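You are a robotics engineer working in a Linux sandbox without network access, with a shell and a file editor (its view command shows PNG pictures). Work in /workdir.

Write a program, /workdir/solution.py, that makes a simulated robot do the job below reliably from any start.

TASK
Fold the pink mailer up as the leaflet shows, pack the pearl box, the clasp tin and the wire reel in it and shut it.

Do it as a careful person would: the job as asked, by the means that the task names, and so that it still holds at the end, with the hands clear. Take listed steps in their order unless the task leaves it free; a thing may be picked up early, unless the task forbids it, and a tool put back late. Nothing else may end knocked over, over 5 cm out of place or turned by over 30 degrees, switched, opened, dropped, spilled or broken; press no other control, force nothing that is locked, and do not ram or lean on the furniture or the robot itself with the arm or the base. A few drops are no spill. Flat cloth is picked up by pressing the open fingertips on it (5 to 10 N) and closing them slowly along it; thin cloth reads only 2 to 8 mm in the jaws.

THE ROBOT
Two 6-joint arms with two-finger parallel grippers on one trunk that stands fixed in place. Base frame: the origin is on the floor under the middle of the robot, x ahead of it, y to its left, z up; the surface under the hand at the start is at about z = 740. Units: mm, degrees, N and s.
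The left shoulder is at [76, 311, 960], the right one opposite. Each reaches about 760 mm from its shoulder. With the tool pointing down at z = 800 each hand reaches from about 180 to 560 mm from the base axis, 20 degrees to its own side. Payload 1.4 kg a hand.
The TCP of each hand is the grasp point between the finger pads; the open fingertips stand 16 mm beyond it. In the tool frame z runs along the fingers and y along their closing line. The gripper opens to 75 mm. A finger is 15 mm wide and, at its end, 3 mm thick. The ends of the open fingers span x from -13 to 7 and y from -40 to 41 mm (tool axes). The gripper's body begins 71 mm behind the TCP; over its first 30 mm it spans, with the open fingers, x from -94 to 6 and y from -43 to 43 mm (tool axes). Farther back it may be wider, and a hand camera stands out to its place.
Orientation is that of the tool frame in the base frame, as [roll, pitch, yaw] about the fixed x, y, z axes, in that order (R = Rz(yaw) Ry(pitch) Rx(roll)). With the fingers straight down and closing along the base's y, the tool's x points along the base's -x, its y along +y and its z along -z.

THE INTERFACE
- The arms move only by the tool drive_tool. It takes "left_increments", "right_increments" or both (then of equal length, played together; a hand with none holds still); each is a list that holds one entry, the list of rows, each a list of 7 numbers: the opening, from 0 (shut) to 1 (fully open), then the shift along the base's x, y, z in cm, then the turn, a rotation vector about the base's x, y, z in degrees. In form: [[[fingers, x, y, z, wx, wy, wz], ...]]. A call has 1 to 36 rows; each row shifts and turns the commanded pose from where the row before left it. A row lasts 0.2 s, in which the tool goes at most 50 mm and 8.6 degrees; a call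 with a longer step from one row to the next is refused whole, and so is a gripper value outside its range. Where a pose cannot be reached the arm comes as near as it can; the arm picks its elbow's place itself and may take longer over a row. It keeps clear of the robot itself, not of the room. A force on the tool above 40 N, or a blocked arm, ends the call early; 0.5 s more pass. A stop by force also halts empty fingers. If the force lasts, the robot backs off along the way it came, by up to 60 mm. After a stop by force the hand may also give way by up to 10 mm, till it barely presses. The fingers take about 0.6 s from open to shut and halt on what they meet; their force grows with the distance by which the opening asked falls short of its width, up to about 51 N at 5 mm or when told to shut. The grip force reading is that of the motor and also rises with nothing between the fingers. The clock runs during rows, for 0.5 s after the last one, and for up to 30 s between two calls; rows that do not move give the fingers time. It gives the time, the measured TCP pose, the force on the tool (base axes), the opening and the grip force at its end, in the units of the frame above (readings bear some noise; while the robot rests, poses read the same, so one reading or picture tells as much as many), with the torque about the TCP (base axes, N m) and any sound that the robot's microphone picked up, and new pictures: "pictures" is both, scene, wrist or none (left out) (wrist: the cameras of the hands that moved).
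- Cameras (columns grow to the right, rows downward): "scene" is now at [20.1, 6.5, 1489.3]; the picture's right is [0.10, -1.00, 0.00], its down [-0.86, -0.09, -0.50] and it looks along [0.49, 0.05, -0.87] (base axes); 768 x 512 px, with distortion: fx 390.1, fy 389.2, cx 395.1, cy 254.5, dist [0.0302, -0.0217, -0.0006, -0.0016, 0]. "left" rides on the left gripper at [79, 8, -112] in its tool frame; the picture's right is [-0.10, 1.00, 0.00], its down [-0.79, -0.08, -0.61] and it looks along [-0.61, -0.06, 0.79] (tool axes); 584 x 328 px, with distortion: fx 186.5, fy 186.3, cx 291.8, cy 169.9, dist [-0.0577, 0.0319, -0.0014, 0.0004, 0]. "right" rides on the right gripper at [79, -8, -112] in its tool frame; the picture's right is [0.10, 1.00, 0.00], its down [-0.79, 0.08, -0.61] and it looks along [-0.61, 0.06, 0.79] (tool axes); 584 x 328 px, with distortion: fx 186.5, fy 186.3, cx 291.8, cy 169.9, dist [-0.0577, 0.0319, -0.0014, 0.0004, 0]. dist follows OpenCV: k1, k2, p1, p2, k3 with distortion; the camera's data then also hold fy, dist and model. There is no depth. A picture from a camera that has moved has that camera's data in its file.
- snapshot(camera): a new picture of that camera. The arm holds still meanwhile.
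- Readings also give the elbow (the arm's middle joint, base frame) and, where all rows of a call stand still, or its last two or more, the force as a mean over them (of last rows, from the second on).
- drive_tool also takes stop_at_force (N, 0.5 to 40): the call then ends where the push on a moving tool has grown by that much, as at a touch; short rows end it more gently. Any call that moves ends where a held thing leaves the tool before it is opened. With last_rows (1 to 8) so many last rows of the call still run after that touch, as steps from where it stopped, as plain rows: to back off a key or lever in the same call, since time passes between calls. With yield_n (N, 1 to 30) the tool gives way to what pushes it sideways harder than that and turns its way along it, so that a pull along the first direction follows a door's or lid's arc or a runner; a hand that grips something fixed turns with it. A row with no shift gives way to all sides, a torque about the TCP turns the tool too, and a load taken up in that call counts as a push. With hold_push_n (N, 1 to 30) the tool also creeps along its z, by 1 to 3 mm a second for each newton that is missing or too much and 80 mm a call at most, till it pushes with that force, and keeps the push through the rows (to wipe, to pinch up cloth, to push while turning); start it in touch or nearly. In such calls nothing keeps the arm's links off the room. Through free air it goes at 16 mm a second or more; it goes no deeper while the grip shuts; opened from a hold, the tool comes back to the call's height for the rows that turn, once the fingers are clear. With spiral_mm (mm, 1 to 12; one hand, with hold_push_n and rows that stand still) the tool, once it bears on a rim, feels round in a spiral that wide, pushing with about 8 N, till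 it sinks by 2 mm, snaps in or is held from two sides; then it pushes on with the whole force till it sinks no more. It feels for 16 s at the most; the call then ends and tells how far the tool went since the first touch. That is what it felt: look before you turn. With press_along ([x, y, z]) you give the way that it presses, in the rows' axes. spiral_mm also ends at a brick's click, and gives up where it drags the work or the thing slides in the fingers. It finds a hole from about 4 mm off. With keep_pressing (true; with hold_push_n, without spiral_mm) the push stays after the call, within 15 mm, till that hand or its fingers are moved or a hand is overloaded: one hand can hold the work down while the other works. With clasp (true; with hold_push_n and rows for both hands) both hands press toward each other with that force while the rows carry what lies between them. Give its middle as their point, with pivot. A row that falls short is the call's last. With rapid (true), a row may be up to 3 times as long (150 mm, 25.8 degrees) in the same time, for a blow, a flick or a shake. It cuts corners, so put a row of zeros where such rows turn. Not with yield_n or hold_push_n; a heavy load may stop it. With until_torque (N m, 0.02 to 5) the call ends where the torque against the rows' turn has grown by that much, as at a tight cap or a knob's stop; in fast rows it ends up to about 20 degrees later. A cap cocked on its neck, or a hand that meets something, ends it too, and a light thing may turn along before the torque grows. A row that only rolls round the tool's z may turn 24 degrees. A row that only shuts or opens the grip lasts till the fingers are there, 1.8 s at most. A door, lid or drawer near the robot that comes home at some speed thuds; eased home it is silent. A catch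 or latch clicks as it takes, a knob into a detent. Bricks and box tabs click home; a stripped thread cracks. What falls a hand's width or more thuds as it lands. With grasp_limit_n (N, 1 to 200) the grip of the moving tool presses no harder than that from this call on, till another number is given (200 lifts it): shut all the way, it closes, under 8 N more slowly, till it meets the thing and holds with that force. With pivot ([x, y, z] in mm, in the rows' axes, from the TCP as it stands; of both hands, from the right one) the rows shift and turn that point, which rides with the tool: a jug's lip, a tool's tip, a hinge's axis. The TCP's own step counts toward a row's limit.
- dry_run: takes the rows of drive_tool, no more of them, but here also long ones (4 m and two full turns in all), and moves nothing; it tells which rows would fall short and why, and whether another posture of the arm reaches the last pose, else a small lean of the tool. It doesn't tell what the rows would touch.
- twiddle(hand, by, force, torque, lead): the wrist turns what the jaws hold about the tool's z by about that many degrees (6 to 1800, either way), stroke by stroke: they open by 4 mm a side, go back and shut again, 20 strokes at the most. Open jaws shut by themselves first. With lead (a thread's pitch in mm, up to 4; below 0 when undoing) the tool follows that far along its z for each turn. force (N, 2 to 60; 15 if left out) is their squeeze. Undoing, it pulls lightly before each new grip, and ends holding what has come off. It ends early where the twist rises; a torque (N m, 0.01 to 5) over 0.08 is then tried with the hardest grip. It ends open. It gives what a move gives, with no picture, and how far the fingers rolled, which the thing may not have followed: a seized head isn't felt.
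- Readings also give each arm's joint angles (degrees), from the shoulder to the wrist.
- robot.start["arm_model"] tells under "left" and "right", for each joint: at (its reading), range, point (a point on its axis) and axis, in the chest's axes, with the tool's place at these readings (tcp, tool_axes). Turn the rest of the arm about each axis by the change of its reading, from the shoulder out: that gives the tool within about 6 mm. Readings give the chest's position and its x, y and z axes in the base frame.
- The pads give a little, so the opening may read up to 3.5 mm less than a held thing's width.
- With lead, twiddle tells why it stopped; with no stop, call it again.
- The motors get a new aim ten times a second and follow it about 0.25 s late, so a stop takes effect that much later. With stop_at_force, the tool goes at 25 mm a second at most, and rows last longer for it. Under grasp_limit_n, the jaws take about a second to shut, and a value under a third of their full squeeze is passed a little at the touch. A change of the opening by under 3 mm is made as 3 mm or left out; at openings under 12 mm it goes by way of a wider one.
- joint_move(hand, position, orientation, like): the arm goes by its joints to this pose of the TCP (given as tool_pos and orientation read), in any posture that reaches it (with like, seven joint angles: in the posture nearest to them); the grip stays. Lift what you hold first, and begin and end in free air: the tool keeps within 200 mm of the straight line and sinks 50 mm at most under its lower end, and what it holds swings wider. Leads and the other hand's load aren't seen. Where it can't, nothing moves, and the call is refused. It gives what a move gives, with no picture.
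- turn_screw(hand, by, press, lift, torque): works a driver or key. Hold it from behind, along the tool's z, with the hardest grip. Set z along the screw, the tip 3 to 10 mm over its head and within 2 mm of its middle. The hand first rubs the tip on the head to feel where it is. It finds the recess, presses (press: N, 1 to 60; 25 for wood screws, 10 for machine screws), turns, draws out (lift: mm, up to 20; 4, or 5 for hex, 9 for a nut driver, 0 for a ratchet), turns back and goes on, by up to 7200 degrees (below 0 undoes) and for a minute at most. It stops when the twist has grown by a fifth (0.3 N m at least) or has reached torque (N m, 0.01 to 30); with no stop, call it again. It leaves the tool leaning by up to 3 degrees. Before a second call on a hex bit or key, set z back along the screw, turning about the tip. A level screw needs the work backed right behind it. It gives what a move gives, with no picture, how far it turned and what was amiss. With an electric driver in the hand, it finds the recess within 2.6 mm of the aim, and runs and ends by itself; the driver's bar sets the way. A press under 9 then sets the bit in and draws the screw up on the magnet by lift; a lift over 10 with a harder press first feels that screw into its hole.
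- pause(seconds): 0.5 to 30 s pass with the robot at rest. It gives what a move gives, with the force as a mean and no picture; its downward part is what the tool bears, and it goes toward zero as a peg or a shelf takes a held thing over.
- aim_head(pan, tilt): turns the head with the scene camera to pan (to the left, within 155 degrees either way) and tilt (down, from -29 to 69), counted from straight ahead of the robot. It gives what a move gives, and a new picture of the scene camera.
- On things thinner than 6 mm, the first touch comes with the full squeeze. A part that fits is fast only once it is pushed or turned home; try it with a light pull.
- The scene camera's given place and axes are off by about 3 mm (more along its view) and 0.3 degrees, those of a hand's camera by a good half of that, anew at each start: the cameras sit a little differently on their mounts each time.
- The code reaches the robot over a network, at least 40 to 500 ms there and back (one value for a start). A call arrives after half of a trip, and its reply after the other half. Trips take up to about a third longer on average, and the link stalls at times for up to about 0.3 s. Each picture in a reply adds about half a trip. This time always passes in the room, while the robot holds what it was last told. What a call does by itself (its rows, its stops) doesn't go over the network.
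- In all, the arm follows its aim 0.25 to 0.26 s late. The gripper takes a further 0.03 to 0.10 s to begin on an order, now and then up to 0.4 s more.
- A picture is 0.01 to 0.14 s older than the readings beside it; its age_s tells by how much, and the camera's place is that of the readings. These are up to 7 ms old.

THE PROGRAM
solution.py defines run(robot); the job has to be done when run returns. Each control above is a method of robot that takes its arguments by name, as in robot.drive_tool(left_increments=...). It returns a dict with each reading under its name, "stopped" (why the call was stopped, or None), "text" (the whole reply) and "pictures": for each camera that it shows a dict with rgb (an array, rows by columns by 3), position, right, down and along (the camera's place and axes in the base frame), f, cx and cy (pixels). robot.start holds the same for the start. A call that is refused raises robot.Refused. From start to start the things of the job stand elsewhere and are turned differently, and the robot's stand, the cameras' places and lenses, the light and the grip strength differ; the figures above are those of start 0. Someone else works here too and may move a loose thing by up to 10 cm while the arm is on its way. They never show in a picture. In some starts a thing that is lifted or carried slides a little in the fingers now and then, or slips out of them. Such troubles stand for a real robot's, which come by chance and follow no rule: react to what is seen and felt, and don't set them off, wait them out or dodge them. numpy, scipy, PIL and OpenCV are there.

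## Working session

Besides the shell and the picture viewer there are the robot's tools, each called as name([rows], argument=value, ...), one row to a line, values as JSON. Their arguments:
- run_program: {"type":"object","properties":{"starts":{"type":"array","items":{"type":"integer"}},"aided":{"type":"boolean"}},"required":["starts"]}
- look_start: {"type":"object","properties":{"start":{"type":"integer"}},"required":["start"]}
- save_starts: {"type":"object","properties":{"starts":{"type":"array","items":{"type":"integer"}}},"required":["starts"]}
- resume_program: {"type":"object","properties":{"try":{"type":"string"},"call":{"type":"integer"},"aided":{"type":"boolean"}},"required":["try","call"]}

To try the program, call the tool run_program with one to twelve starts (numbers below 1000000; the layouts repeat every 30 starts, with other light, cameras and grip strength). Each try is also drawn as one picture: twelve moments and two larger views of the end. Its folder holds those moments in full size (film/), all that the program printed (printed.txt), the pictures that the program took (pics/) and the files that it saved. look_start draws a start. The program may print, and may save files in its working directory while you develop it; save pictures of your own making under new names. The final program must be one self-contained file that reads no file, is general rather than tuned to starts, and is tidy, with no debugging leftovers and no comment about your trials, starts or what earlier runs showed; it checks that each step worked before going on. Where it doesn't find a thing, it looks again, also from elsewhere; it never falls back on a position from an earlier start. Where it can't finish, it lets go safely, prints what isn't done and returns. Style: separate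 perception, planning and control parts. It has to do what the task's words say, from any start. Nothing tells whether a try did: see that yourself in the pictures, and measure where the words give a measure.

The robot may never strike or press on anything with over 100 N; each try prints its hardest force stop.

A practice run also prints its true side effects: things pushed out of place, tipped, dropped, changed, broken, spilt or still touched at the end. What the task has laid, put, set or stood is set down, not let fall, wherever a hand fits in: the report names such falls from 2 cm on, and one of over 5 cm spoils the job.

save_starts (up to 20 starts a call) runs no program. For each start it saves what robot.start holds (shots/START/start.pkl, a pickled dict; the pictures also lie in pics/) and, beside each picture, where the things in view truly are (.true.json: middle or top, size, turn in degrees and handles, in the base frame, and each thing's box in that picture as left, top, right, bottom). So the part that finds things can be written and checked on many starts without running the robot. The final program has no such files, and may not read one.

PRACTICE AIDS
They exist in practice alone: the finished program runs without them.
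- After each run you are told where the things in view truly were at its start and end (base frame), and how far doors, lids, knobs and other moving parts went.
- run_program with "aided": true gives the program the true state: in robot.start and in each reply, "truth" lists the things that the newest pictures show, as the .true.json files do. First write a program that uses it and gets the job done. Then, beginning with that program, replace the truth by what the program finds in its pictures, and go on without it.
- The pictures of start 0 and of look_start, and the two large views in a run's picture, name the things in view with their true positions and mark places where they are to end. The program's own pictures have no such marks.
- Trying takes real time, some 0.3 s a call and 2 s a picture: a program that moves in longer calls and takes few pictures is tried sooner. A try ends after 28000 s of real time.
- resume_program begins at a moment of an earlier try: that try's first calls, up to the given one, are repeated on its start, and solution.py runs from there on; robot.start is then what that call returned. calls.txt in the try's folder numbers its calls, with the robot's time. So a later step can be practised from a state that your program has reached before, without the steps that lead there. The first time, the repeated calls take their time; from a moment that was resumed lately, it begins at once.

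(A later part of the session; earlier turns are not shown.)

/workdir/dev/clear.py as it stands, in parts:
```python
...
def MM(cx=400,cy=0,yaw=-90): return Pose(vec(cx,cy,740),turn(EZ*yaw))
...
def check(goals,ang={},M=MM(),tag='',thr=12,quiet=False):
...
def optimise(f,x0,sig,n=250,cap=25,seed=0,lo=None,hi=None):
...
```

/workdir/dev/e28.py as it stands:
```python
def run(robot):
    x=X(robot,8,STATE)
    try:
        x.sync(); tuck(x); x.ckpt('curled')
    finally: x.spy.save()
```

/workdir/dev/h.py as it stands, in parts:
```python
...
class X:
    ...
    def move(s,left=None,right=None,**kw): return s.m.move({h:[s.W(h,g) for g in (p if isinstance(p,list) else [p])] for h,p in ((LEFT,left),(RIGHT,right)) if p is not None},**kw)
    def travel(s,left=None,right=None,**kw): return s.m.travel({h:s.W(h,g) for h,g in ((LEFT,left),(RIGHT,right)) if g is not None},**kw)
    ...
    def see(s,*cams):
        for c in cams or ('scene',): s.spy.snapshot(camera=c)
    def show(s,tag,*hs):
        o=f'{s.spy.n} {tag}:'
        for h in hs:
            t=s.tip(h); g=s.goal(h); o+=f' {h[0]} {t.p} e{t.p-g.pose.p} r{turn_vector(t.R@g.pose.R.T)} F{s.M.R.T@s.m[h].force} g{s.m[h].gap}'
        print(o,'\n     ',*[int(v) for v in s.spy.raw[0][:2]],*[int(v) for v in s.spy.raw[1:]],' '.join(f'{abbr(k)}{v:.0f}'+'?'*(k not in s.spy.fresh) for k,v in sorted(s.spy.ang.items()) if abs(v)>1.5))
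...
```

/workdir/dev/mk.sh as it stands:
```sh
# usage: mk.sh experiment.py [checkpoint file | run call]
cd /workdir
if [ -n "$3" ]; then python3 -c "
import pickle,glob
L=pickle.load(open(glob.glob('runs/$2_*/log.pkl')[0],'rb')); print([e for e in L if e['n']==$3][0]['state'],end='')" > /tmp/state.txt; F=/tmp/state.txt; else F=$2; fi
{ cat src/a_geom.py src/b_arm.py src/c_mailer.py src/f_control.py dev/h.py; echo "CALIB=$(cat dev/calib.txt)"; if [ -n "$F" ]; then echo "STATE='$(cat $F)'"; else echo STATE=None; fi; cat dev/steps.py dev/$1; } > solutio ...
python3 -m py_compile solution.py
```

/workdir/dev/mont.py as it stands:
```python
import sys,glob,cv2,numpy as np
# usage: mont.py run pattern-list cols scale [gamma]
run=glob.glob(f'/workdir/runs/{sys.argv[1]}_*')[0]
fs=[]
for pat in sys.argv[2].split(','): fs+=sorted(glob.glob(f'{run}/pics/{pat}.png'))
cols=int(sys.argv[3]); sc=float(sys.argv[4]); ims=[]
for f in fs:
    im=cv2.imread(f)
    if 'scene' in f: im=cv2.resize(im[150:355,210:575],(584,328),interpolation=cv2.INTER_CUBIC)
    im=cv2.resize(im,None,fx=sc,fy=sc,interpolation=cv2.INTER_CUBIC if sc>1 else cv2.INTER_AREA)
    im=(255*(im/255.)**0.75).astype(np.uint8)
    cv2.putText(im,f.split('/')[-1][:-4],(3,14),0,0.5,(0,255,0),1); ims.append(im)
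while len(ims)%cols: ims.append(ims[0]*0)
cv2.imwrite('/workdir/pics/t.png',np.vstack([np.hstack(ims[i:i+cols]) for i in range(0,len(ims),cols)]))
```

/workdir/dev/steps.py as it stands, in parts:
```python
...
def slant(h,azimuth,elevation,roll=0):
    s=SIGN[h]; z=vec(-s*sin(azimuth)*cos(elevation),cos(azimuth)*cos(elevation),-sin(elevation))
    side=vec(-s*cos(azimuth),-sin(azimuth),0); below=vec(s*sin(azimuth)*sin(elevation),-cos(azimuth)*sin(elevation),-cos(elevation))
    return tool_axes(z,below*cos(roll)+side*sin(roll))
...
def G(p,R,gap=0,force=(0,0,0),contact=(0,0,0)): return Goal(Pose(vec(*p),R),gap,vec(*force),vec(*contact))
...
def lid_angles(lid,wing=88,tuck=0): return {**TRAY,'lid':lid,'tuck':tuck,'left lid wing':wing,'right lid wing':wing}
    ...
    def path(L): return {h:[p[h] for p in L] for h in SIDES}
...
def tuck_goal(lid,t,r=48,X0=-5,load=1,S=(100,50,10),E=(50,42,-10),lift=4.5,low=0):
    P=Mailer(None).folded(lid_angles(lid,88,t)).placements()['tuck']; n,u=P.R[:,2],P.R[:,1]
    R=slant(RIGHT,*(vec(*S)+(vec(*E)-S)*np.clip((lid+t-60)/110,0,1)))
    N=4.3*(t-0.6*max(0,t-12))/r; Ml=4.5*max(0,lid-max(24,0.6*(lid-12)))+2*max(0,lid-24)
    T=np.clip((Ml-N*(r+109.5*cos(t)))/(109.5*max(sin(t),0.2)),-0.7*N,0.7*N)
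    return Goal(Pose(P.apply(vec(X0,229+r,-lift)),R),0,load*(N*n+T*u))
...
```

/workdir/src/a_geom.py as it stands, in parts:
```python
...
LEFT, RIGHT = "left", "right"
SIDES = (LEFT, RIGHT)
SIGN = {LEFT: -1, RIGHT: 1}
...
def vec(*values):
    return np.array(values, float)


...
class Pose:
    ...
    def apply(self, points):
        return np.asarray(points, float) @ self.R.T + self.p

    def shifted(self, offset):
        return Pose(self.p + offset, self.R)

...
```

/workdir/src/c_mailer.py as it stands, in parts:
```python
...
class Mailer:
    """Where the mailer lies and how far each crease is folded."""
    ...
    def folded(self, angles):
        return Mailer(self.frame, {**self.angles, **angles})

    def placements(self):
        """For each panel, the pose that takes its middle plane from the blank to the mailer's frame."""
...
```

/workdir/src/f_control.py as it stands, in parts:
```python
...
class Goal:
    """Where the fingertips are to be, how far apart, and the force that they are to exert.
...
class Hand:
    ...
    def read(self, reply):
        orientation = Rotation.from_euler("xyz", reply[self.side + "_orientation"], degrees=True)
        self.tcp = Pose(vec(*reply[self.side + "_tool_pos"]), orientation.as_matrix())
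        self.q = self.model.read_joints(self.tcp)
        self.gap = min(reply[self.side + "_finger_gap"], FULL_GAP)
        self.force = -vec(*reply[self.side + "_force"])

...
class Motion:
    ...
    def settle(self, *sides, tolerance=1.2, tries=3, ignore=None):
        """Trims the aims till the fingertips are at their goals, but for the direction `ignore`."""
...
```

```bash
cd /workdir; cat >> dev/steps.py <<'EOF'
def lid_goal(lid,a=26,X0=-15,O=(98,42,20),N=0,steep=25,lift=4.5):
    P=Mailer(None).folded(lid_angles(lid)).placements()['lid']; n,u=P.R[:,2],P.R[:,1]
    return Goal(Pose(P.apply(vec(X0,119.5+a,-lift)),slant(LEFT,*O)),0,N*(n-u*np.tan(np.radians(steep))))
EOF
cat > dev/t.py <<'EOF'
exec(open('/workdir/dev/clear.py').read())
M=MM(444,0,-90)
for XL,XR in ((-15,-5),(-30,0),(-30,-20)):
    def f(az,el,roll):
        out=[]
        for l,t,N in ((20,0,0),(40,0,4),(60,20,6),(55,110,7),(68,112,7)):
            o=check({LEFT:lid_goal(l,26,XL,(az,el,roll),N),RIGHT:tuck_goal(l,t,42,XR,S=(102,35,0))},lid_angles(l,86,t),M,quiet=True)
            out.append([(a+(6 if 'finger-lid' in n else 0),f'{n}@{l}') for a,n in o if not n.startswith('r.')])
        return out
    optimise(f,(98,38,20),(5,5,20),n=45)
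EOF
time python3 dev/t.py
```

```text
[104, 34, 40] [(6, 'l.body-lid@20'), (8, 'l.body-left lid wing@20'), (9, 'l.joint@20'), (11, 'l.body-tuck@20'), (13, 'l.finger-lid@20'), (17, 'l.joint@40')]
[106, 26, 20] [(13, 'l.finger-lid@20'), (14, 'l.joint@20'), (16, 'l.finger-lid@40'), (16, 'l.body-left lid wing@20'), (16, 'l.body-lid@20'), (17, 'l.finger-lid@55')]
[106, 26, 20] [(13, 'l.finger-lid@20'), (14, 'l.joint@20'), (16, 'l.finger-lid@40'), (16, 'l.body-left lid wing@20'), (16, 'l.body-lid@20'), (17, 'l.finger-lid@55')]
real	0m28.597s
user	0m25.823s
sys	0m0.141s
```

```bash
cd /workdir; cat >> dev/steps.py <<'EOF'
def tuck(x,trace=True,r=45,XR=-15,XL=-28,path=None):
    lg=lambda a,N,**k: lid_goal(a,26,XL,(105,28,20),N,**k); tg=lambda a,t,**k: tuck_goal(a,t,r,XR,S=(100,35,0),**k)
    x.travel(**{h:G((SIGN[h]*210,-20,150),slant(h,45,40,0)) for h in SIDES})
    s=lg(24,0,lift=16); x.travel(left=Goal(s.pose.shifted(vec(-120,0,25))))
    x.move(left=s); x.m.settle(LEFT); x.see(); x.show('ready',LEFT)
    for a,N in ((24,1),(32,2),(42,3.5),(52,5)):
        x.move(left=lg(a,N),speed=30,keep_trim=True); x.see(); x.show(f'lid {a}',LEFT)
    a0=x.spy.ang['lid']; s=tg(a0-10,0,load=0)
    x.travel(right=Goal(s.pose.shifted(vec(130,0,30)))); x.move(right=s); x.m.settle(RIGHT,tolerance=2)
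    for a,t in path or [(58,8),(63,22),(64,40),(61,60),(56,80),(53,100),(53,114),(61,116)]:
        x.move(right=tg(a,t),left=lg(a,3.5),speed=40,keep_trim=True); x.see(); x.show(f'{a} {t}',LEFT,RIGHT)
EOF
sh dev/mk.sh e28.py 058 361
```

```text
(no output)
```

resume_program(try="058_start8", call=361, aided=true)

```text
start 8: the program ran to its end; ended at 697 s after 38 calls; force stops 0; side effects: mailer flap is still touched; picture: runs/061_start8/film.png
truly, at the start (base frame, mm): pink mailer middle [394.0, -21.0, 741.0], turned -88.0 degrees; pearl box middle [666.0, 266.0, 748.0], turned 91.0 degrees; pink mailer inside top [398.0, -21.0, 743.0], turned -88.0 degrees; clasp tin middle [423.0, 296.0, 748.0], turned 148.0 degrees; wire reel middle [491.0, -398.0, 748.0], turned 29.0 degrees; pink mailer right wall top middle [400.0, -186.0, 741.0], turned to 0.0 degrees (shut 90.0, open 0.0); pink mailer right outer wall middle [399.0, -151.0, 741.0], turned to -0.0 degrees (shut 90.0, open 0.0); pink mailer right front ear middle [312.0, -144.0, 741.0], turned to -0.0 degrees (shut 90.0, open 0.0); pink mailer right inner wall middle [402.0, -220.0, 741.0], turned to 0.0 degrees (shut 90.0, open 0.0); pink mailer left front ear middle [303.0, 95.0, 741.0], turned to -0.0 degrees (shut 90.0, open 0.0); pink mailer left outer wall middle [389.0, 109.0, 741.0], turned to -0.0 degrees (shut 90.0, open 0.0); pink mailer left wall top middle [387.0, 144.0, 741.0], turned to 0.0 degrees (shut 90.0, open 0.0); pink mailer right back ear middle [485.0, -138.0, 741.0], turned to 0.0 degrees (shut 90.0, open 0.0); pink mailer left inner wall middle [386.0, 178.0, 741.0], turned to 0.0 degrees (shut 90.0, open 0.0); pink mailer front wall middle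 [306.0, -25.0, 741.0], turned to 0.0 degrees (shut 90.0, open 0.0); pink mailer left back ear middle [476.0, 102.0, 741.0], turned to 0.0 degrees (shut 90.0, open 0.0)
truly, at the end (base frame, mm): pink mailer middle [394.0, 5.0, 742.0], turned -74.0 degrees; pearl box middle [666.0, 266.0, 748.0], turned 91.0 degrees; pink mailer inside top [398.0, 6.0, 743.0], turned -74.0 degrees; clasp tin middle [424.0, 268.0, 748.0], turned 147.0 degrees; pink mailer lid middle [406.0, 8.0, 839.0], turned to 49.9 degrees (shut 90.0, open 0.0); pink mailer back wall middle [447.0, 20.0, 773.0], turned to 91.2 degrees (shut 90.0, open 0.0); pink mailer right lid wing middle [416.0, -81.0, 821.0], turned to 87.9 degrees (shut 90.0, open 0.0); pink mailer tuck flap middle [343.0, -10.0, 890.0], turned to 1.8 degrees (shut 90.0, open 0.0); pink mailer right wall top middle [420.0, -87.0, 804.0], turned to 94.9 degrees (shut 90.0, open 0.0); pink mailer left lid wing middle [367.0, 88.0, 821.0], turned to 88.1 degrees (shut 90.0, open 0.0); pink mailer right inner wall middle [419.0, -84.0, 773.0], turned to 85.4 degrees (shut 90.0, open 0.0); pink mailer left wall top middle [367.0, 96.0, 805.0], turned to 86.3 degrees (shut 90.0, open 0.0); pink mailer right outer wall middle [421.0, -90.0, 773.0], turned to 89.6 degrees (shut 90.0, open 0.0); pink mailer front wall middle [339.0, -11.0, 773.0], turned to 89.5 degrees (shut 90.0, open 0.0); pink mailer left inner wall middle [369.0, 92.0, 774.0], turned to 93.0 degrees (shut 90.0, open 0.0); pink mailer left outer wall middle [367.0, 99.0, 773.0], turned to 89.6 degrees (shut 90.0, open 0.0)
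truly, parts that move: pink mailer right wall top turns from 90 (shut) to 0 (open) degrees: 0 at the start, 0 to 95.2 on the way, 94.9 at the end; pink mailer right outer wall turns from 90 (shut) to 0 (open) degrees: -0 at the start, -0 to 89.6 on the way, 89.6 at the end; pink mailer right front ear turns from 90 (shut) to 0 (open) degrees: -0 at the start, -0 to 89.5 on the way, 89.5 at the end; pink mailer right inner wall turns from 90 (shut) to 0 (open) degrees: 0 at the start, 0 to 98.7 on the way, 85.4 at the end; pink mailer left front ear turns from 90 (shut) to 0 (open) degrees: -0 at the start, -0 to 89.5 on the way, 89.5 at the end; pink mailer left outer wall turns from 90 (shut) to 0 (open) degrees: -0 at the start, -0 to 89.6 on the way, 89.6 at the end; pink mailer left wall top turns from 90 (shut) to 0 (open) degrees: 0 at the start, 0 to 86.3 on the way, 86.3 at the end; pink mailer right back ear turns from 90 (shut) to 0 (open) degrees: 0 at the start, 0 to 0 on the way, 0 at the end
nd out of reach, approached as far as the arm can: row 2 (row 2: joint 4 at its end (1 is at the shoulder); short by 6.0 mm and 1.0 degrees)
385 58 8: l [-36.3  28.8  61.5] e[ -8.3 -10.9 -21.3] r[-1.9  4.3  0.2] F[ 0.3  4.  -0.1] g0.0 r [-24.  -51.5 175.5] e[-9.  19.  26.1] r[ 3.7  3.3 -0.2] F[-0.6 -2.8 -6.1] g0.0 
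      396 2 -73 4 BW91 FW86 LBE90? LFE90 LIW96 LLW82 LOW90 LWT83 lid23 RBE90? RFE90? RIW96 RLW80 ROW90? RWT84 tuck12
387 63 22: l [-35.8  31.1  62.7] e[ -7.8  -7.1 -18.3] r[-1.2  4.1  0.2] F[-0.6 -1.9 -1.2] g0.0 r [-22.1 -56.8 157. ] e[-7.1 24.4 29.5] r[ 4.4  4.  -0.7] F[-2.9 -4.  -8.7] g0.0 
      392 3 -74 0 BW91 FW90 LBE90? LFE90? LIW93 LLW86 LOW90 LWT86 lid34 RBE90? RFE90? RIW85 RLW86 ROW90? RWT95 tuck14
389 64 40: l [-36.4  30.7  61.4] e[ -8.4  -7.2 -19.2] r[-1.1  4.1  0.3] F[-0.1 -0.6  0.4] g0.0 r [-18.8 -63.3 124. ] e[-3.8 19.6 13.1] r[ 2.9  2.1 -1.1] F[-1.  -0.2 -1.5] g0.0 
      394 5 -74 0 BW91? FW90 LBE90? LFE90? LIW93 LLW88 LOW90 LWT86 lid50 RBE90? RFE90 RIW85 RLW88 ROW90 RWT95
391 61 60: l [-36.2  29.6  61.6] e[ -8.2  -9.1 -20.1] r[-1.3  4.1  0.2] F[ 0.6  2.1 -0.5] g0.0 r [-15.3 -54.8 114.6] e[-0.3 21.9 11.6] r[ 3.3  1.8 -2.1] F[ 1.2 -1.3 -3.5] g0.0 
      394 5 -74 0 BW91? FW90 LBE90? LFE90? LIW93 LLW88 LOW90 LWT86 lid53 RBE90? RFE90 RIW85 RLW88 ROW90 RWT95 tuck3
393 56 80: l [-37.8  31.3  62.9] e[ -9.8  -9.  -20.5] r[-1.3  4.1  0.5] F[ 0.6  4.7 -1.5] g0.0 r [-10.7 -46.  111.5] e[ 4.3 19.4 10.7] r[ 2.9  1.4 -2.8] F[-0.5 -1.4 -2.3] g0.0 
      394 4 -74 1 BW91? FW90 LBE90? LFE90? LIW93 LLW88 LOW90 LWT86 lid52 RBE90? RFE90 RIW85 RLW88 ROW90 RWT95 tuck3
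395 53 100: l [-35.7  31.2  66.3] e[ -7.7 -10.1 -18. ] r[-1.6  4.2  0.3] F[ 0.3 -1.1  0.5] g0.0 r [ -8.7 -31.  109. ] e[ 6.3 21.1 12.8] r[ 3.7  1.3 -3.3] F[-1.1  1.5 -1.7] g0.0 
      394 5 -74 1 BW91? FW90 LBE90? LFE90? LIW93 LLW88 LOW90 LWT86 lid51 RBE90? RFE90 RIW85 RLW88 ROW90 RWT95 tuck2
397 53 114: l [-35.7  31.2  66.2] e[ -7.7 -10.1 -18.1] r[-1.6  4.2  0.3] F[ 0.9 -0.2  0. ] g0.0 r [ -8.4 -18.4 107. ] e[ 6.6 24.  16. ] r[ 4.4  2.  -3.2] F[-1.5  0.7 -1.7] g0.0 
      394 5 -74 0 BW91? FW90 LBE90? LFE90? LIW93 LLW88 LOW90 LWT86 lid50 RBE90? RFE90 RIW85 RLW88 ROW90 RWT95 tuck2
399 61 116: l [-35.3  32.2  64.8] e[ -7.3  -6.5 -16.9] r[-1.1  4.1  0.3] F[ 0.4  0.8 -0.2] g0.0 r [-11.8 -10.9 104.5] e[ 3.2 32.7 28.1] r[ 6.3  3.2 -3.6] F[-0.7 -0.3 -2.9] g0.0 
      394 5 -74 0 BW91? FW90 LBE90? LFE90? LIW93 LLW88 LOW90 LWT86 lid50 RBE90? RFE90 RIW85 RLW88 ROW90 RWT95 tuck2
CKPT curled 399
```

```bash
cd /workdir; cut -c1-210 runs/061_start8/printed.txt | head -18; ls runs/061_start8/pics | grep png | tr '\n' ' '; python3 - <<'EOF'
import glob,os
f=sorted(glob.glob('/workdir/runs/061_start8/pics/*.png'))
os.system("python3 dev/mont.py 061 '%s' 2 1.0"%','.join(os.path.basename(x)[:-4] for x in f[2:8]))
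EOF
```

```text
369 ready: l [-28.9  63.2  94.8] e[-0.9 -0.6  0.3] r[0.  0.  0.1] F[-0.1  3.7  0.4] g0.0 
      444 -4 -85 0 BW91 FW90 LBE90? LFE90 LIW98 LLW83 LOW90 LWT81 lid24 RBE90? RFE90? RIW99? RLW83 ROW90? RWT80
371 lid 24: l [-29.2  49.1  89. ] e[-1.2 -4.1 -1.3] r[-0.6  0.7  0. ] F[-0.1  3.2  0.3] g0.0 
      442 -4 -84 0 BW91 FW90 LBE90? LFE90 LIW98 LLW83 LOW90 LWT81 lid24 RBE90? RFE90? RIW99? RLW83 ROW90? RWT80
373 lid 32: l [-29.7  44.9  87.7] e[-1.7 -4.7 -1.5] r[-1.1  1.  -0.1] F[ 0.1 -6.9 -0.1] g0.0 
      437 -4 -83 0 BW91 FW90 LBE90? LFE90 LIW98 LLW83 LOW90 LWT81 lid23 RBE90? RFE90? RIW99? RLW83 ROW90? RWT80
375 lid 42: l [-32.9  38.3  78.4] e[-4.9 -7.2 -8.8] r[-1.7  2.2  0.2] F[ 0.   1.6 -1.2] g0.0 
      427 -6 -82 0 BW91 FW90 LBE90? LFE90 LIW98 LLW83 LOW90 LWT81 lid23 RBE90? RFE90? RIW99? RLW83 ROW90? RWT80
377 lid 52: l [-37.2  33.   65.5] e[ -9.2  -8.7 -19.1] r[-2.   3.8  0.5] F[ 0.7 -1.5 -0.2] g0.0 
      420 -8 -80 0 BW91 FW90 LBE90? LFE90 LIW98 LLW83 LOW90 LWT81 lid23 RBE90? RFE90? RIW99? RLW82 ROW90? RWT80
   MARGIN right [115.   34.2 247.1] [   8.3   51.    34.9  101.5   36.  -100.6]
   ! 380 right hand out of reach, approached as far as the arm can: row 2 (row 2: joint 4 at its end (1 is at the shoulder); short by 6.0 mm and 1.0 degrees)
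385 58 8: l [-36.3  28.8  61.5] e[ -8.3 -10.9 -21.3] r[-1.9  4.3  0.2] F[ 0.3  4.  -0.1] g0.0 r [-24.  -51.5 175.5] e[-9.  19.  26.1] r[ 3.7  3.3 -0.2] F[-0.6 -2.8 -6.1] g0.0 
      396 2 -73 4 BW91 FW86 LBE90? LFE90 LIW96 LLW82 LOW90 LWT83 lid23 RBE90? RFE90? RIW96 RLW80 ROW90? RWT84 tuck12
387 63 22: l [-35.8  31.1  62.7] e[ -7.8  -7.1 -18.3] r[-1.2  4.1  0.2] F[-0.6 -1.9 -1.2] g0.0 r [-22.1 -56.8 157. ] e[-7.1 24.4 29.5] r[ 4.4  4.  -0.7] F[-2.9 -4.  -8.7] g0.0 
      392 3 -74 0 BW91 FW90 LBE90? LFE90? LIW93 LLW86 LOW90 LWT86 lid34 RBE90? RFE90? RIW85 RLW86 ROW90? RWT95 tuck14
389 64 40: l [-36.4  30.7  61.4] e[ -8.4  -7.2 -19.2] r[-1.1  4.1  0.3] F[-0.1 -0.6  0.4] g0.0 r [-18.8 -63.3 124. ] e[-3.8 19.6 13.1] r[ 2.9  2.1 -1.1] F[-1.  -0.2 -1.5] g0.0 
      394 5 -74 0 BW91? FW90 LBE90? LFE90? LIW93 LLW88 LOW90 LWT86 lid50 RBE90? RFE90 RIW85 RLW88 ROW90 RWT95
424_scene.png 431_scene.png 433_scene.png 435_scene.png 437_scene.png 439_scene.png 447_scene.png 449_scene.png 451_scene.png 453_scene.png 455_scene.png 457_scene.png 459_scene.png 461_scene.png 
```

View /workdir/pics/t.png

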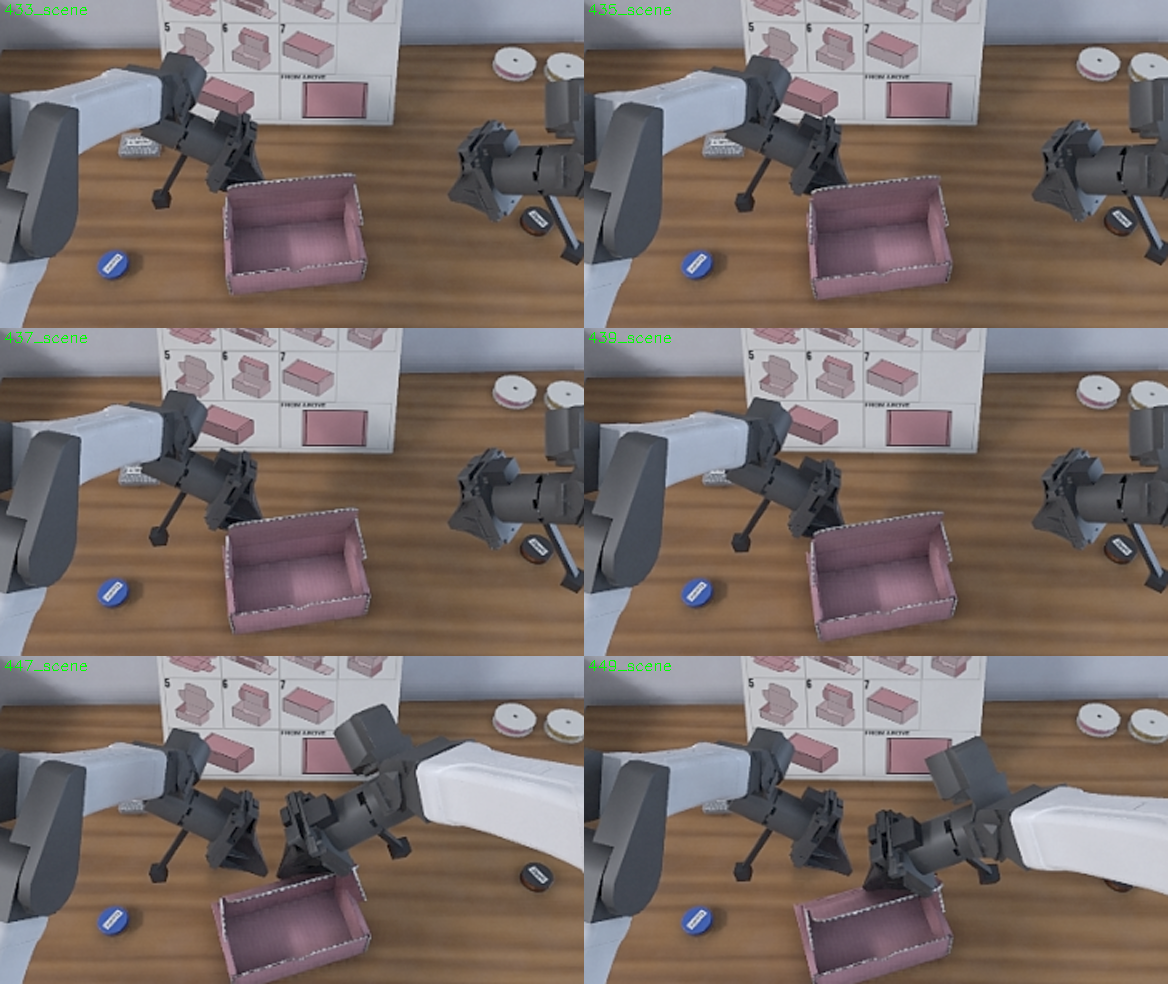

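```bash
cd /workdir; ls; ls dev src runs | head -150; wc -l src/*.py dev/steps.py dev/h.py
```

```text
__pycache__
dev
geo0.py
ortho0.py
pics
runs
shots
solution.py
src
start0
dev:
c1.py
c2.py
c3.py
c4.py
c5.py
c6.py
c7.py
cal.pkl
calib.txt
cam.py
clear.py
e1.py
e10.py
e11.py
e12.py
e13.py
e14.py
e15.py
e16.py
e17.py
e18.py
e19.py
e2.py
e20.py
e21.py
e22.py
e23.py
e24.py
e25.py
e26.py
e27.py
e28.py
e3.py
e4.py
e5.py
e6.py
e7.py
e8.py
e9.py
flat.py
h.py
kin.py
last.sh
lib0.py
lib1.py
mk.sh
model.py
mont.py
off.py
steps.py
t.py
t1.py
t2.py
t3.py
t4.py
t5.py

runs:
003_start8
004_start8
005_start8
006_start8
007_start8
008_start6
009_start8
010_start6
011_start8
012_start15
012_start27
012_start8
013_start8
014_start8
015_start8
016_start8
017_start8
018_start8
019_start8
020_start8
021_start8
022_start8
023_start8
024_start8
025_start15
025_start27
025_start8
026_start8
027_start8
028_start8
029_start8
030_start8
031_start8
032_start8
033_start8
034_start8
035_start8
036_start8
037_start8
038_start8
039_start8
040_start8
041_start8
042_start8
043_start8
044_start8
045_start8
046_start8
047_start8
048_start8
049_start8
050_start8
051_start8
052_start8
053_start8
054_start8
055_start8
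056_start8
057_start8
058_start8
059_start8
060_start8
061_start8

src:
a_geom.py
b_arm.py
c_mailer.py
f_control.py
   93 src/a_geom.py
  102 src/b_arm.py
   88 src/c_mailer.py
  180 src/f_control.py
  590 dev/steps.py
   69 dev/h.py
 1122 total
```

```bash
cd /workdir; cat src/a_geom.py src/b_arm.py src/c_mailer.py
```

```text
"""Folds a roll-end mailer from its flat blank, packs three things in it and shuts it.

Parts: geometry and models, perception, planning, control, and the job itself.
Units are mm, degrees and N. The mailer's own frame has X to the right of someone
who faces its front wall, Y towards the lid and Z up from the table.
"""
from dataclasses import dataclass, field, replace

import cv2
import numpy as np
from scipy.ndimage import map_coordinates
from scipy.optimize import least_squares
from scipy.spatial.transform import Rotation

TABLE_Z = 740.0
LEFT, RIGHT = "left", "right"
SIDES = (LEFT, RIGHT)
SIGN = {LEFT: -1, RIGHT: 1}
OTHER = {LEFT: RIGHT, RIGHT: LEFT}
EX, EY, EZ = np.eye(3)


class Failure(Exception):
    """A step of the job cannot be finished."""


# ======================================================================================
# Geometry
# ======================================================================================

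def vec(*values):
    return np.array(values, float)


def unit(v):
    v = np.asarray(v, float)
    return v / np.linalg.norm(v)


def sin(degrees):
    return np.sin(np.radians(degrees))


def cos(degrees):
    return np.cos(np.radians(degrees))


def wrap(degrees, period=360.0):
    return (degrees + period / 2) % period - period / 2


def turn(rotation_vector):
    """Rotation matrix of a rotation vector in degrees."""
    return cv2.Rodrigues(np.radians(np.asarray(rotation_vector, float)))[0]


def turn_vector(matrix):
    return Rotation.from_matrix(matrix).as_rotvec(degrees=True)


def tool_axes(along, camera_side):
    """Tool orientation with the fingers pointing along a direction and the camera to one side."""
    z = unit(along)
    x = unit(np.asarray(camera_side, float) - z * (z @ camera_side))
    return np.column_stack([x, np.cross(z, x), z])


@dataclass
class Pose:
    p: np.ndarray
    R: np.ndarray = field(default_factory=lambda: np.eye(3))

    def __matmul__(self, other):
        return Pose(self.p + self.R @ other.p, self.R @ other.R)

    def inverse(self):
        return Pose(-self.R.T @ self.p, self.R.T)

    def apply(self, points):
        return np.asarray(points, float) @ self.R.T + self.p

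    def shifted(self, offset):
        return Pose(self.p + offset, self.R)

    def turned(self, rotation_vector, about):
        R = turn(rotation_vector)
        return Pose(about + R @ (self.p - about), R @ self.R)

    def towards(self, other, share):
        return Pose(self.p + share * (other.p - self.p),
                    turn(share * turn_vector(other.R @ self.R.T)) @ self.R)


# ======================================================================================
# Model of an arm
# ======================================================================================

JOINT_LOW = vec(-148, -88, 20, -88, 2, -118)
JOINT_HIGH = vec(173, 118, 175, 88, 178, 118)
JOINT_STIFFNESS = vec(80, 80, 80, 10, 10, 10) * 1000 * np.pi / 180    # N mm per degree
JOINT_FRICTION = vec(0.12, 0.37, 0.22, 0.29, 0.27, 0.2)                # degrees of lag
UNSEEN_FLEX = 0.06    # share of a joint's wind-up that lies beyond its motor's reading
UPPER_ARM, FOREARM, WRIST_LINK = 264.0, vec(-60, 0, 245), 74.0
WRIST_TO_TCP = vec(44.2, 0, 166.2)
TCP_TO_TIP = Pose(vec(3, 0, 15))
FULL_GAP = 75.0


class ArmModel:
    """Kinematics of one arm, as its motors read it and as it truly stands.

    The errors are six joint offsets, the shift and tilt of the arm's foot, and the
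    shift and tilt of the hand camera on its mount.
    """

    ERROR_SPREAD = vec(1.2, 2, 2.5, 3, 2, 2, 5, 5, 4, 0.8, 0.8, 1.7, 1.7, 2.2, 0.2, 0.2)

    def __init__(self, side):
        self.sign = SIGN[side]
        self.foot = vec(60, -300 * self.sign, 960)
        self.errors = np.zeros(16)

    def chain(self, q):
        """Points on the six joint axes, the axes, and the TCP's pose."""
        R = turn(EZ * self.sign * q[0])
        shoulder, pitch_axis = self.foot + 20 * R[:, 0], R[:, 1]
        R = R @ turn(EY * q[1])
        elbow = shoulder + UPPER_ARM * R[:, 2]
        R = R @ turn(EY * q[2])
        wrist = elbow + R @ FOREARM
        R = R @ turn(EY * q[3])
        knuckle, swing_axis = wrist + WRIST_LINK * R[:, 2], self.sign * R[:, 0]
        R = R @ turn(EX * self.sign * (q[4] - 90)) @ turn(EZ * self.sign * q[5])
        points = np.array([self.foot, shoulder, elbow, wrist, knuckle, knuckle])
        axes = np.array([self.sign * EZ, pitch_axis, pitch_axis, pitch_axis, swing_axis,
                         self.sign * R[:, 2]])
        return points, axes, Pose(knuckle + R @ WRIST_TO_TCP, R)

    def read_tcp(self, q):
        return self.chain(q)[2]

    def read_joints(self, tcp):
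        """Joint angles for a TCP pose as it is read; a pose too far off gives a straight elbow."""
        knuckle = tcp.p - tcp.R @ WRIST_TO_TCP - self.foot
        heading = np.degrees(np.arctan2(knuckle[1], knuckle[0]))
        plane = turn(EZ * heading)
        along = plane.T @ tcp.R[:, 2]
        pitch = np.degrees(np.arctan2(along[0], along[2])) % 360
        swing = -np.degrees(np.arcsin(np.clip(along[1], -1, 1)))
        wrist = plane.T @ knuckle - 20 * EX - WRIST_LINK * vec(sin(pitch), 0, cos(pitch))
        forearm = np.linalg.norm(FOREARM)
        bend = np.arccos(np.clip((wrist @ wrist - UPPER_ARM ** 2 - forearm ** 2)
                                 / (2 * UPPER_ARM * forearm), -1, 1))
        shoulder = np.degrees(np.arctan2(wrist[0], wrist[2])
                              - np.arctan2(forearm * np.sin(bend), UPPER_ARM + forearm * np.cos(bend)))
        elbow = np.degrees(bend + np.arctan2(-FOREARM[0], FOREARM[2]))
        roll = (plane @ turn(EY * pitch) @ turn(EX * swing)).T @ tcp.R
        return vec(self.sign * heading, shoulder, elbow, pitch - shoulder - elbow,
                   90 + self.sign * swing, self.sign * np.degrees(np.arctan2(roll[1, 0], roll[0, 0])))

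    def footing(self, errors):
        tilt = turn([errors[9], errors[10], 0])
        return Pose(self.foot + errors[6:9] - tilt @ self.foot, tilt)

    def tip(self, q, errors=None):
        """True pose of the point between the fingertips at these joint readings."""
        errors = self.errors if errors is None else errors
        return self.footing(errors) @ self.read_tcp(q + errors[:6]) @ TCP_TO_TIP

    def joints(self, tip):
        """Joint readings at which the fingertips truly have this pose."""
        tcp = self.footing(self.errors).inverse() @ tip @ TCP_TO_TIP.inverse()
        return self.read_joints(tcp) - self.errors[:6]

    def camera(self, q, mount, errors=None):
        """True pose of the hand camera, whose given pose in the tool's frame is mount."""
        errors = self.errors if errors is None else errors
        true_mount = Pose(mount.p + errors[11:14], mount.R @ turn([errors[14], errors[15], 0]))
        return self.tip(q, errors) @ TCP_TO_TIP.inverse() @ true_mount

    def margin(self, tip):
        """Degrees that the joints have left to their limits at this pose."""
        q = self.joints(tip)
        return min((q - JOINT_LOW).min(), (JOINT_HIGH - q).min())

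    def jacobian(self, q, point):
        """Shift of a point on the tool (mm) and turn of the tool per degree of each joint."""
        points, axes, _ = self.chain(q)
        return np.vstack([np.radians(np.cross(axes, point - points)).T, axes.T])

    def wind_up(self, q, force, point):
        """How far the soft joints must be aimed past q to exert this force at this point."""
        return np.degrees(self.jacobian(q, point)[:3].T @ force) / JOINT_STIFFNESS


# ======================================================================================
# Model of the mailer
# ======================================================================================

CARD = 3.0
HALF_WIDTH, HALF_DEPTH, WALL = 98.2, 56.5, 63.0
FRONT, BACK = "front", "back"
END_SIGN = {FRONT: -1, BACK: 1}


@dataclass
class Panel:
    """A panel of the flat blank: it hangs on its parent by a crease and reaches outward from it."""
    parent: str
    crease: np.ndarray
    outward: np.ndarray
    outline: np.ndarray

    @property
    def axis(self):
        return np.cross(self.outward, EZ)

    @property
    def length(self):
        return ((self.outline - self.crease) @ self.outward).max()


def blank_panels():
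    def panel(parent, crease, outward, outline):
        return Panel(parent, vec(*crease, 0), outward, np.array([(x, y, 0.0) for x, y in outline]))

    def mirrored(half):
        return half + [(-x, y) for x, y in half[::-1]]

    notch = [(11.5 * sin(a), -119.5 + 11.5 * cos(a)) for a in (12, 38, 64, 90)]
    corner = [(63 + 20 * cos(a), 266 + 20 * sin(a)) for a in np.linspace(0, 90, 5)]
    ear = [(95, 58.5), (143, 58.5), (147, 62), (147, 104), (124, 118), (95, 118)]
    panels = {
        "base": panel(None, (0, 0), EY, mirrored([(98.2, -56.5), (98.2, 56.5)])),
        "front wall": panel("base", (0, -56.5), -EY, mirrored(notch + [(95, -119.5), (95, -56.5)])),
        "back wall": panel("base", (0, 56.5), EY, mirrored([(95, 56.5), (95, 119.5)])),
        "lid": panel("back wall", (0, 119.5), EY, mirrored([(87, 119.5), (87, 229)])),
        "tuck": panel("lid", (0, 229), EY, mirrored([(83, 229)] + corner))}
    for side, sign in SIGN.items():
        for name, parent, crease, outline in (
                ("front ear", "front wall", (95, -88), [(x, -y) for x, y in ear[::-1]]),
                ("back ear", "back wall", (95, 88), ear),
                ("outer wall", "base", (98.2, 0),
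                 [(98.2, -57.5), (161.2, -57.5), (161.2, 57.5), (98.2, 57.5)]),
                ("wall top", side + " outer wall", (161.2, 0),
                 [(161.2, -57.5), (168.1, -54), (168.1, 54), (161.2, 57.5)]),
                ("inner wall", side + " wall top", (168.1, 0),
                 [(168.1, -54), (230, -52), (230, 52), (168.1, 54)]),
                ("lid wing", "lid", (87, 190),
                 [(87, 122), (100, 126), (114, 136), (127, 152), (137, 173), (138, 207), (87, 224)])):
            panels[f"{side} {name}"] = panel(parent, (sign * crease[0], crease[1]), sign * EX,
                                             [(sign * x, y) for x, y in outline[::sign]])
    return panels


PANELS = blank_panels()
CREASES = [name for name in PANELS if name != "base"]


@dataclass
class Mailer:
    """Where the mailer lies and how far each crease is folded."""
    frame: Pose
    angles: dict = field(default_factory=lambda: dict.fromkeys(CREASES, 0.0))

    def folded(self, angles):
        return Mailer(self.frame, {**self.angles, **angles})

    def placements(self):
        """For each panel, the pose that takes its middle plane from the blank to the mailer's frame."""
        poses = {"base": Pose(EZ * CARD / 2)}
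        for name in CREASES:
            panel = PANELS[name]
            fold = Pose(np.zeros(3)).turned(panel.axis * self.angles[name], panel.crease)
            poses[name] = poses[panel.parent] @ fold
        return poses

    def face(self, name):
        """A panel's frame: at its crease, x along the crease, y outward, z the way it folds."""
        panel = PANELS[name]
        return self.placements()[name] @ Pose(panel.crease, np.column_stack([panel.axis, panel.outward, EZ]))
```

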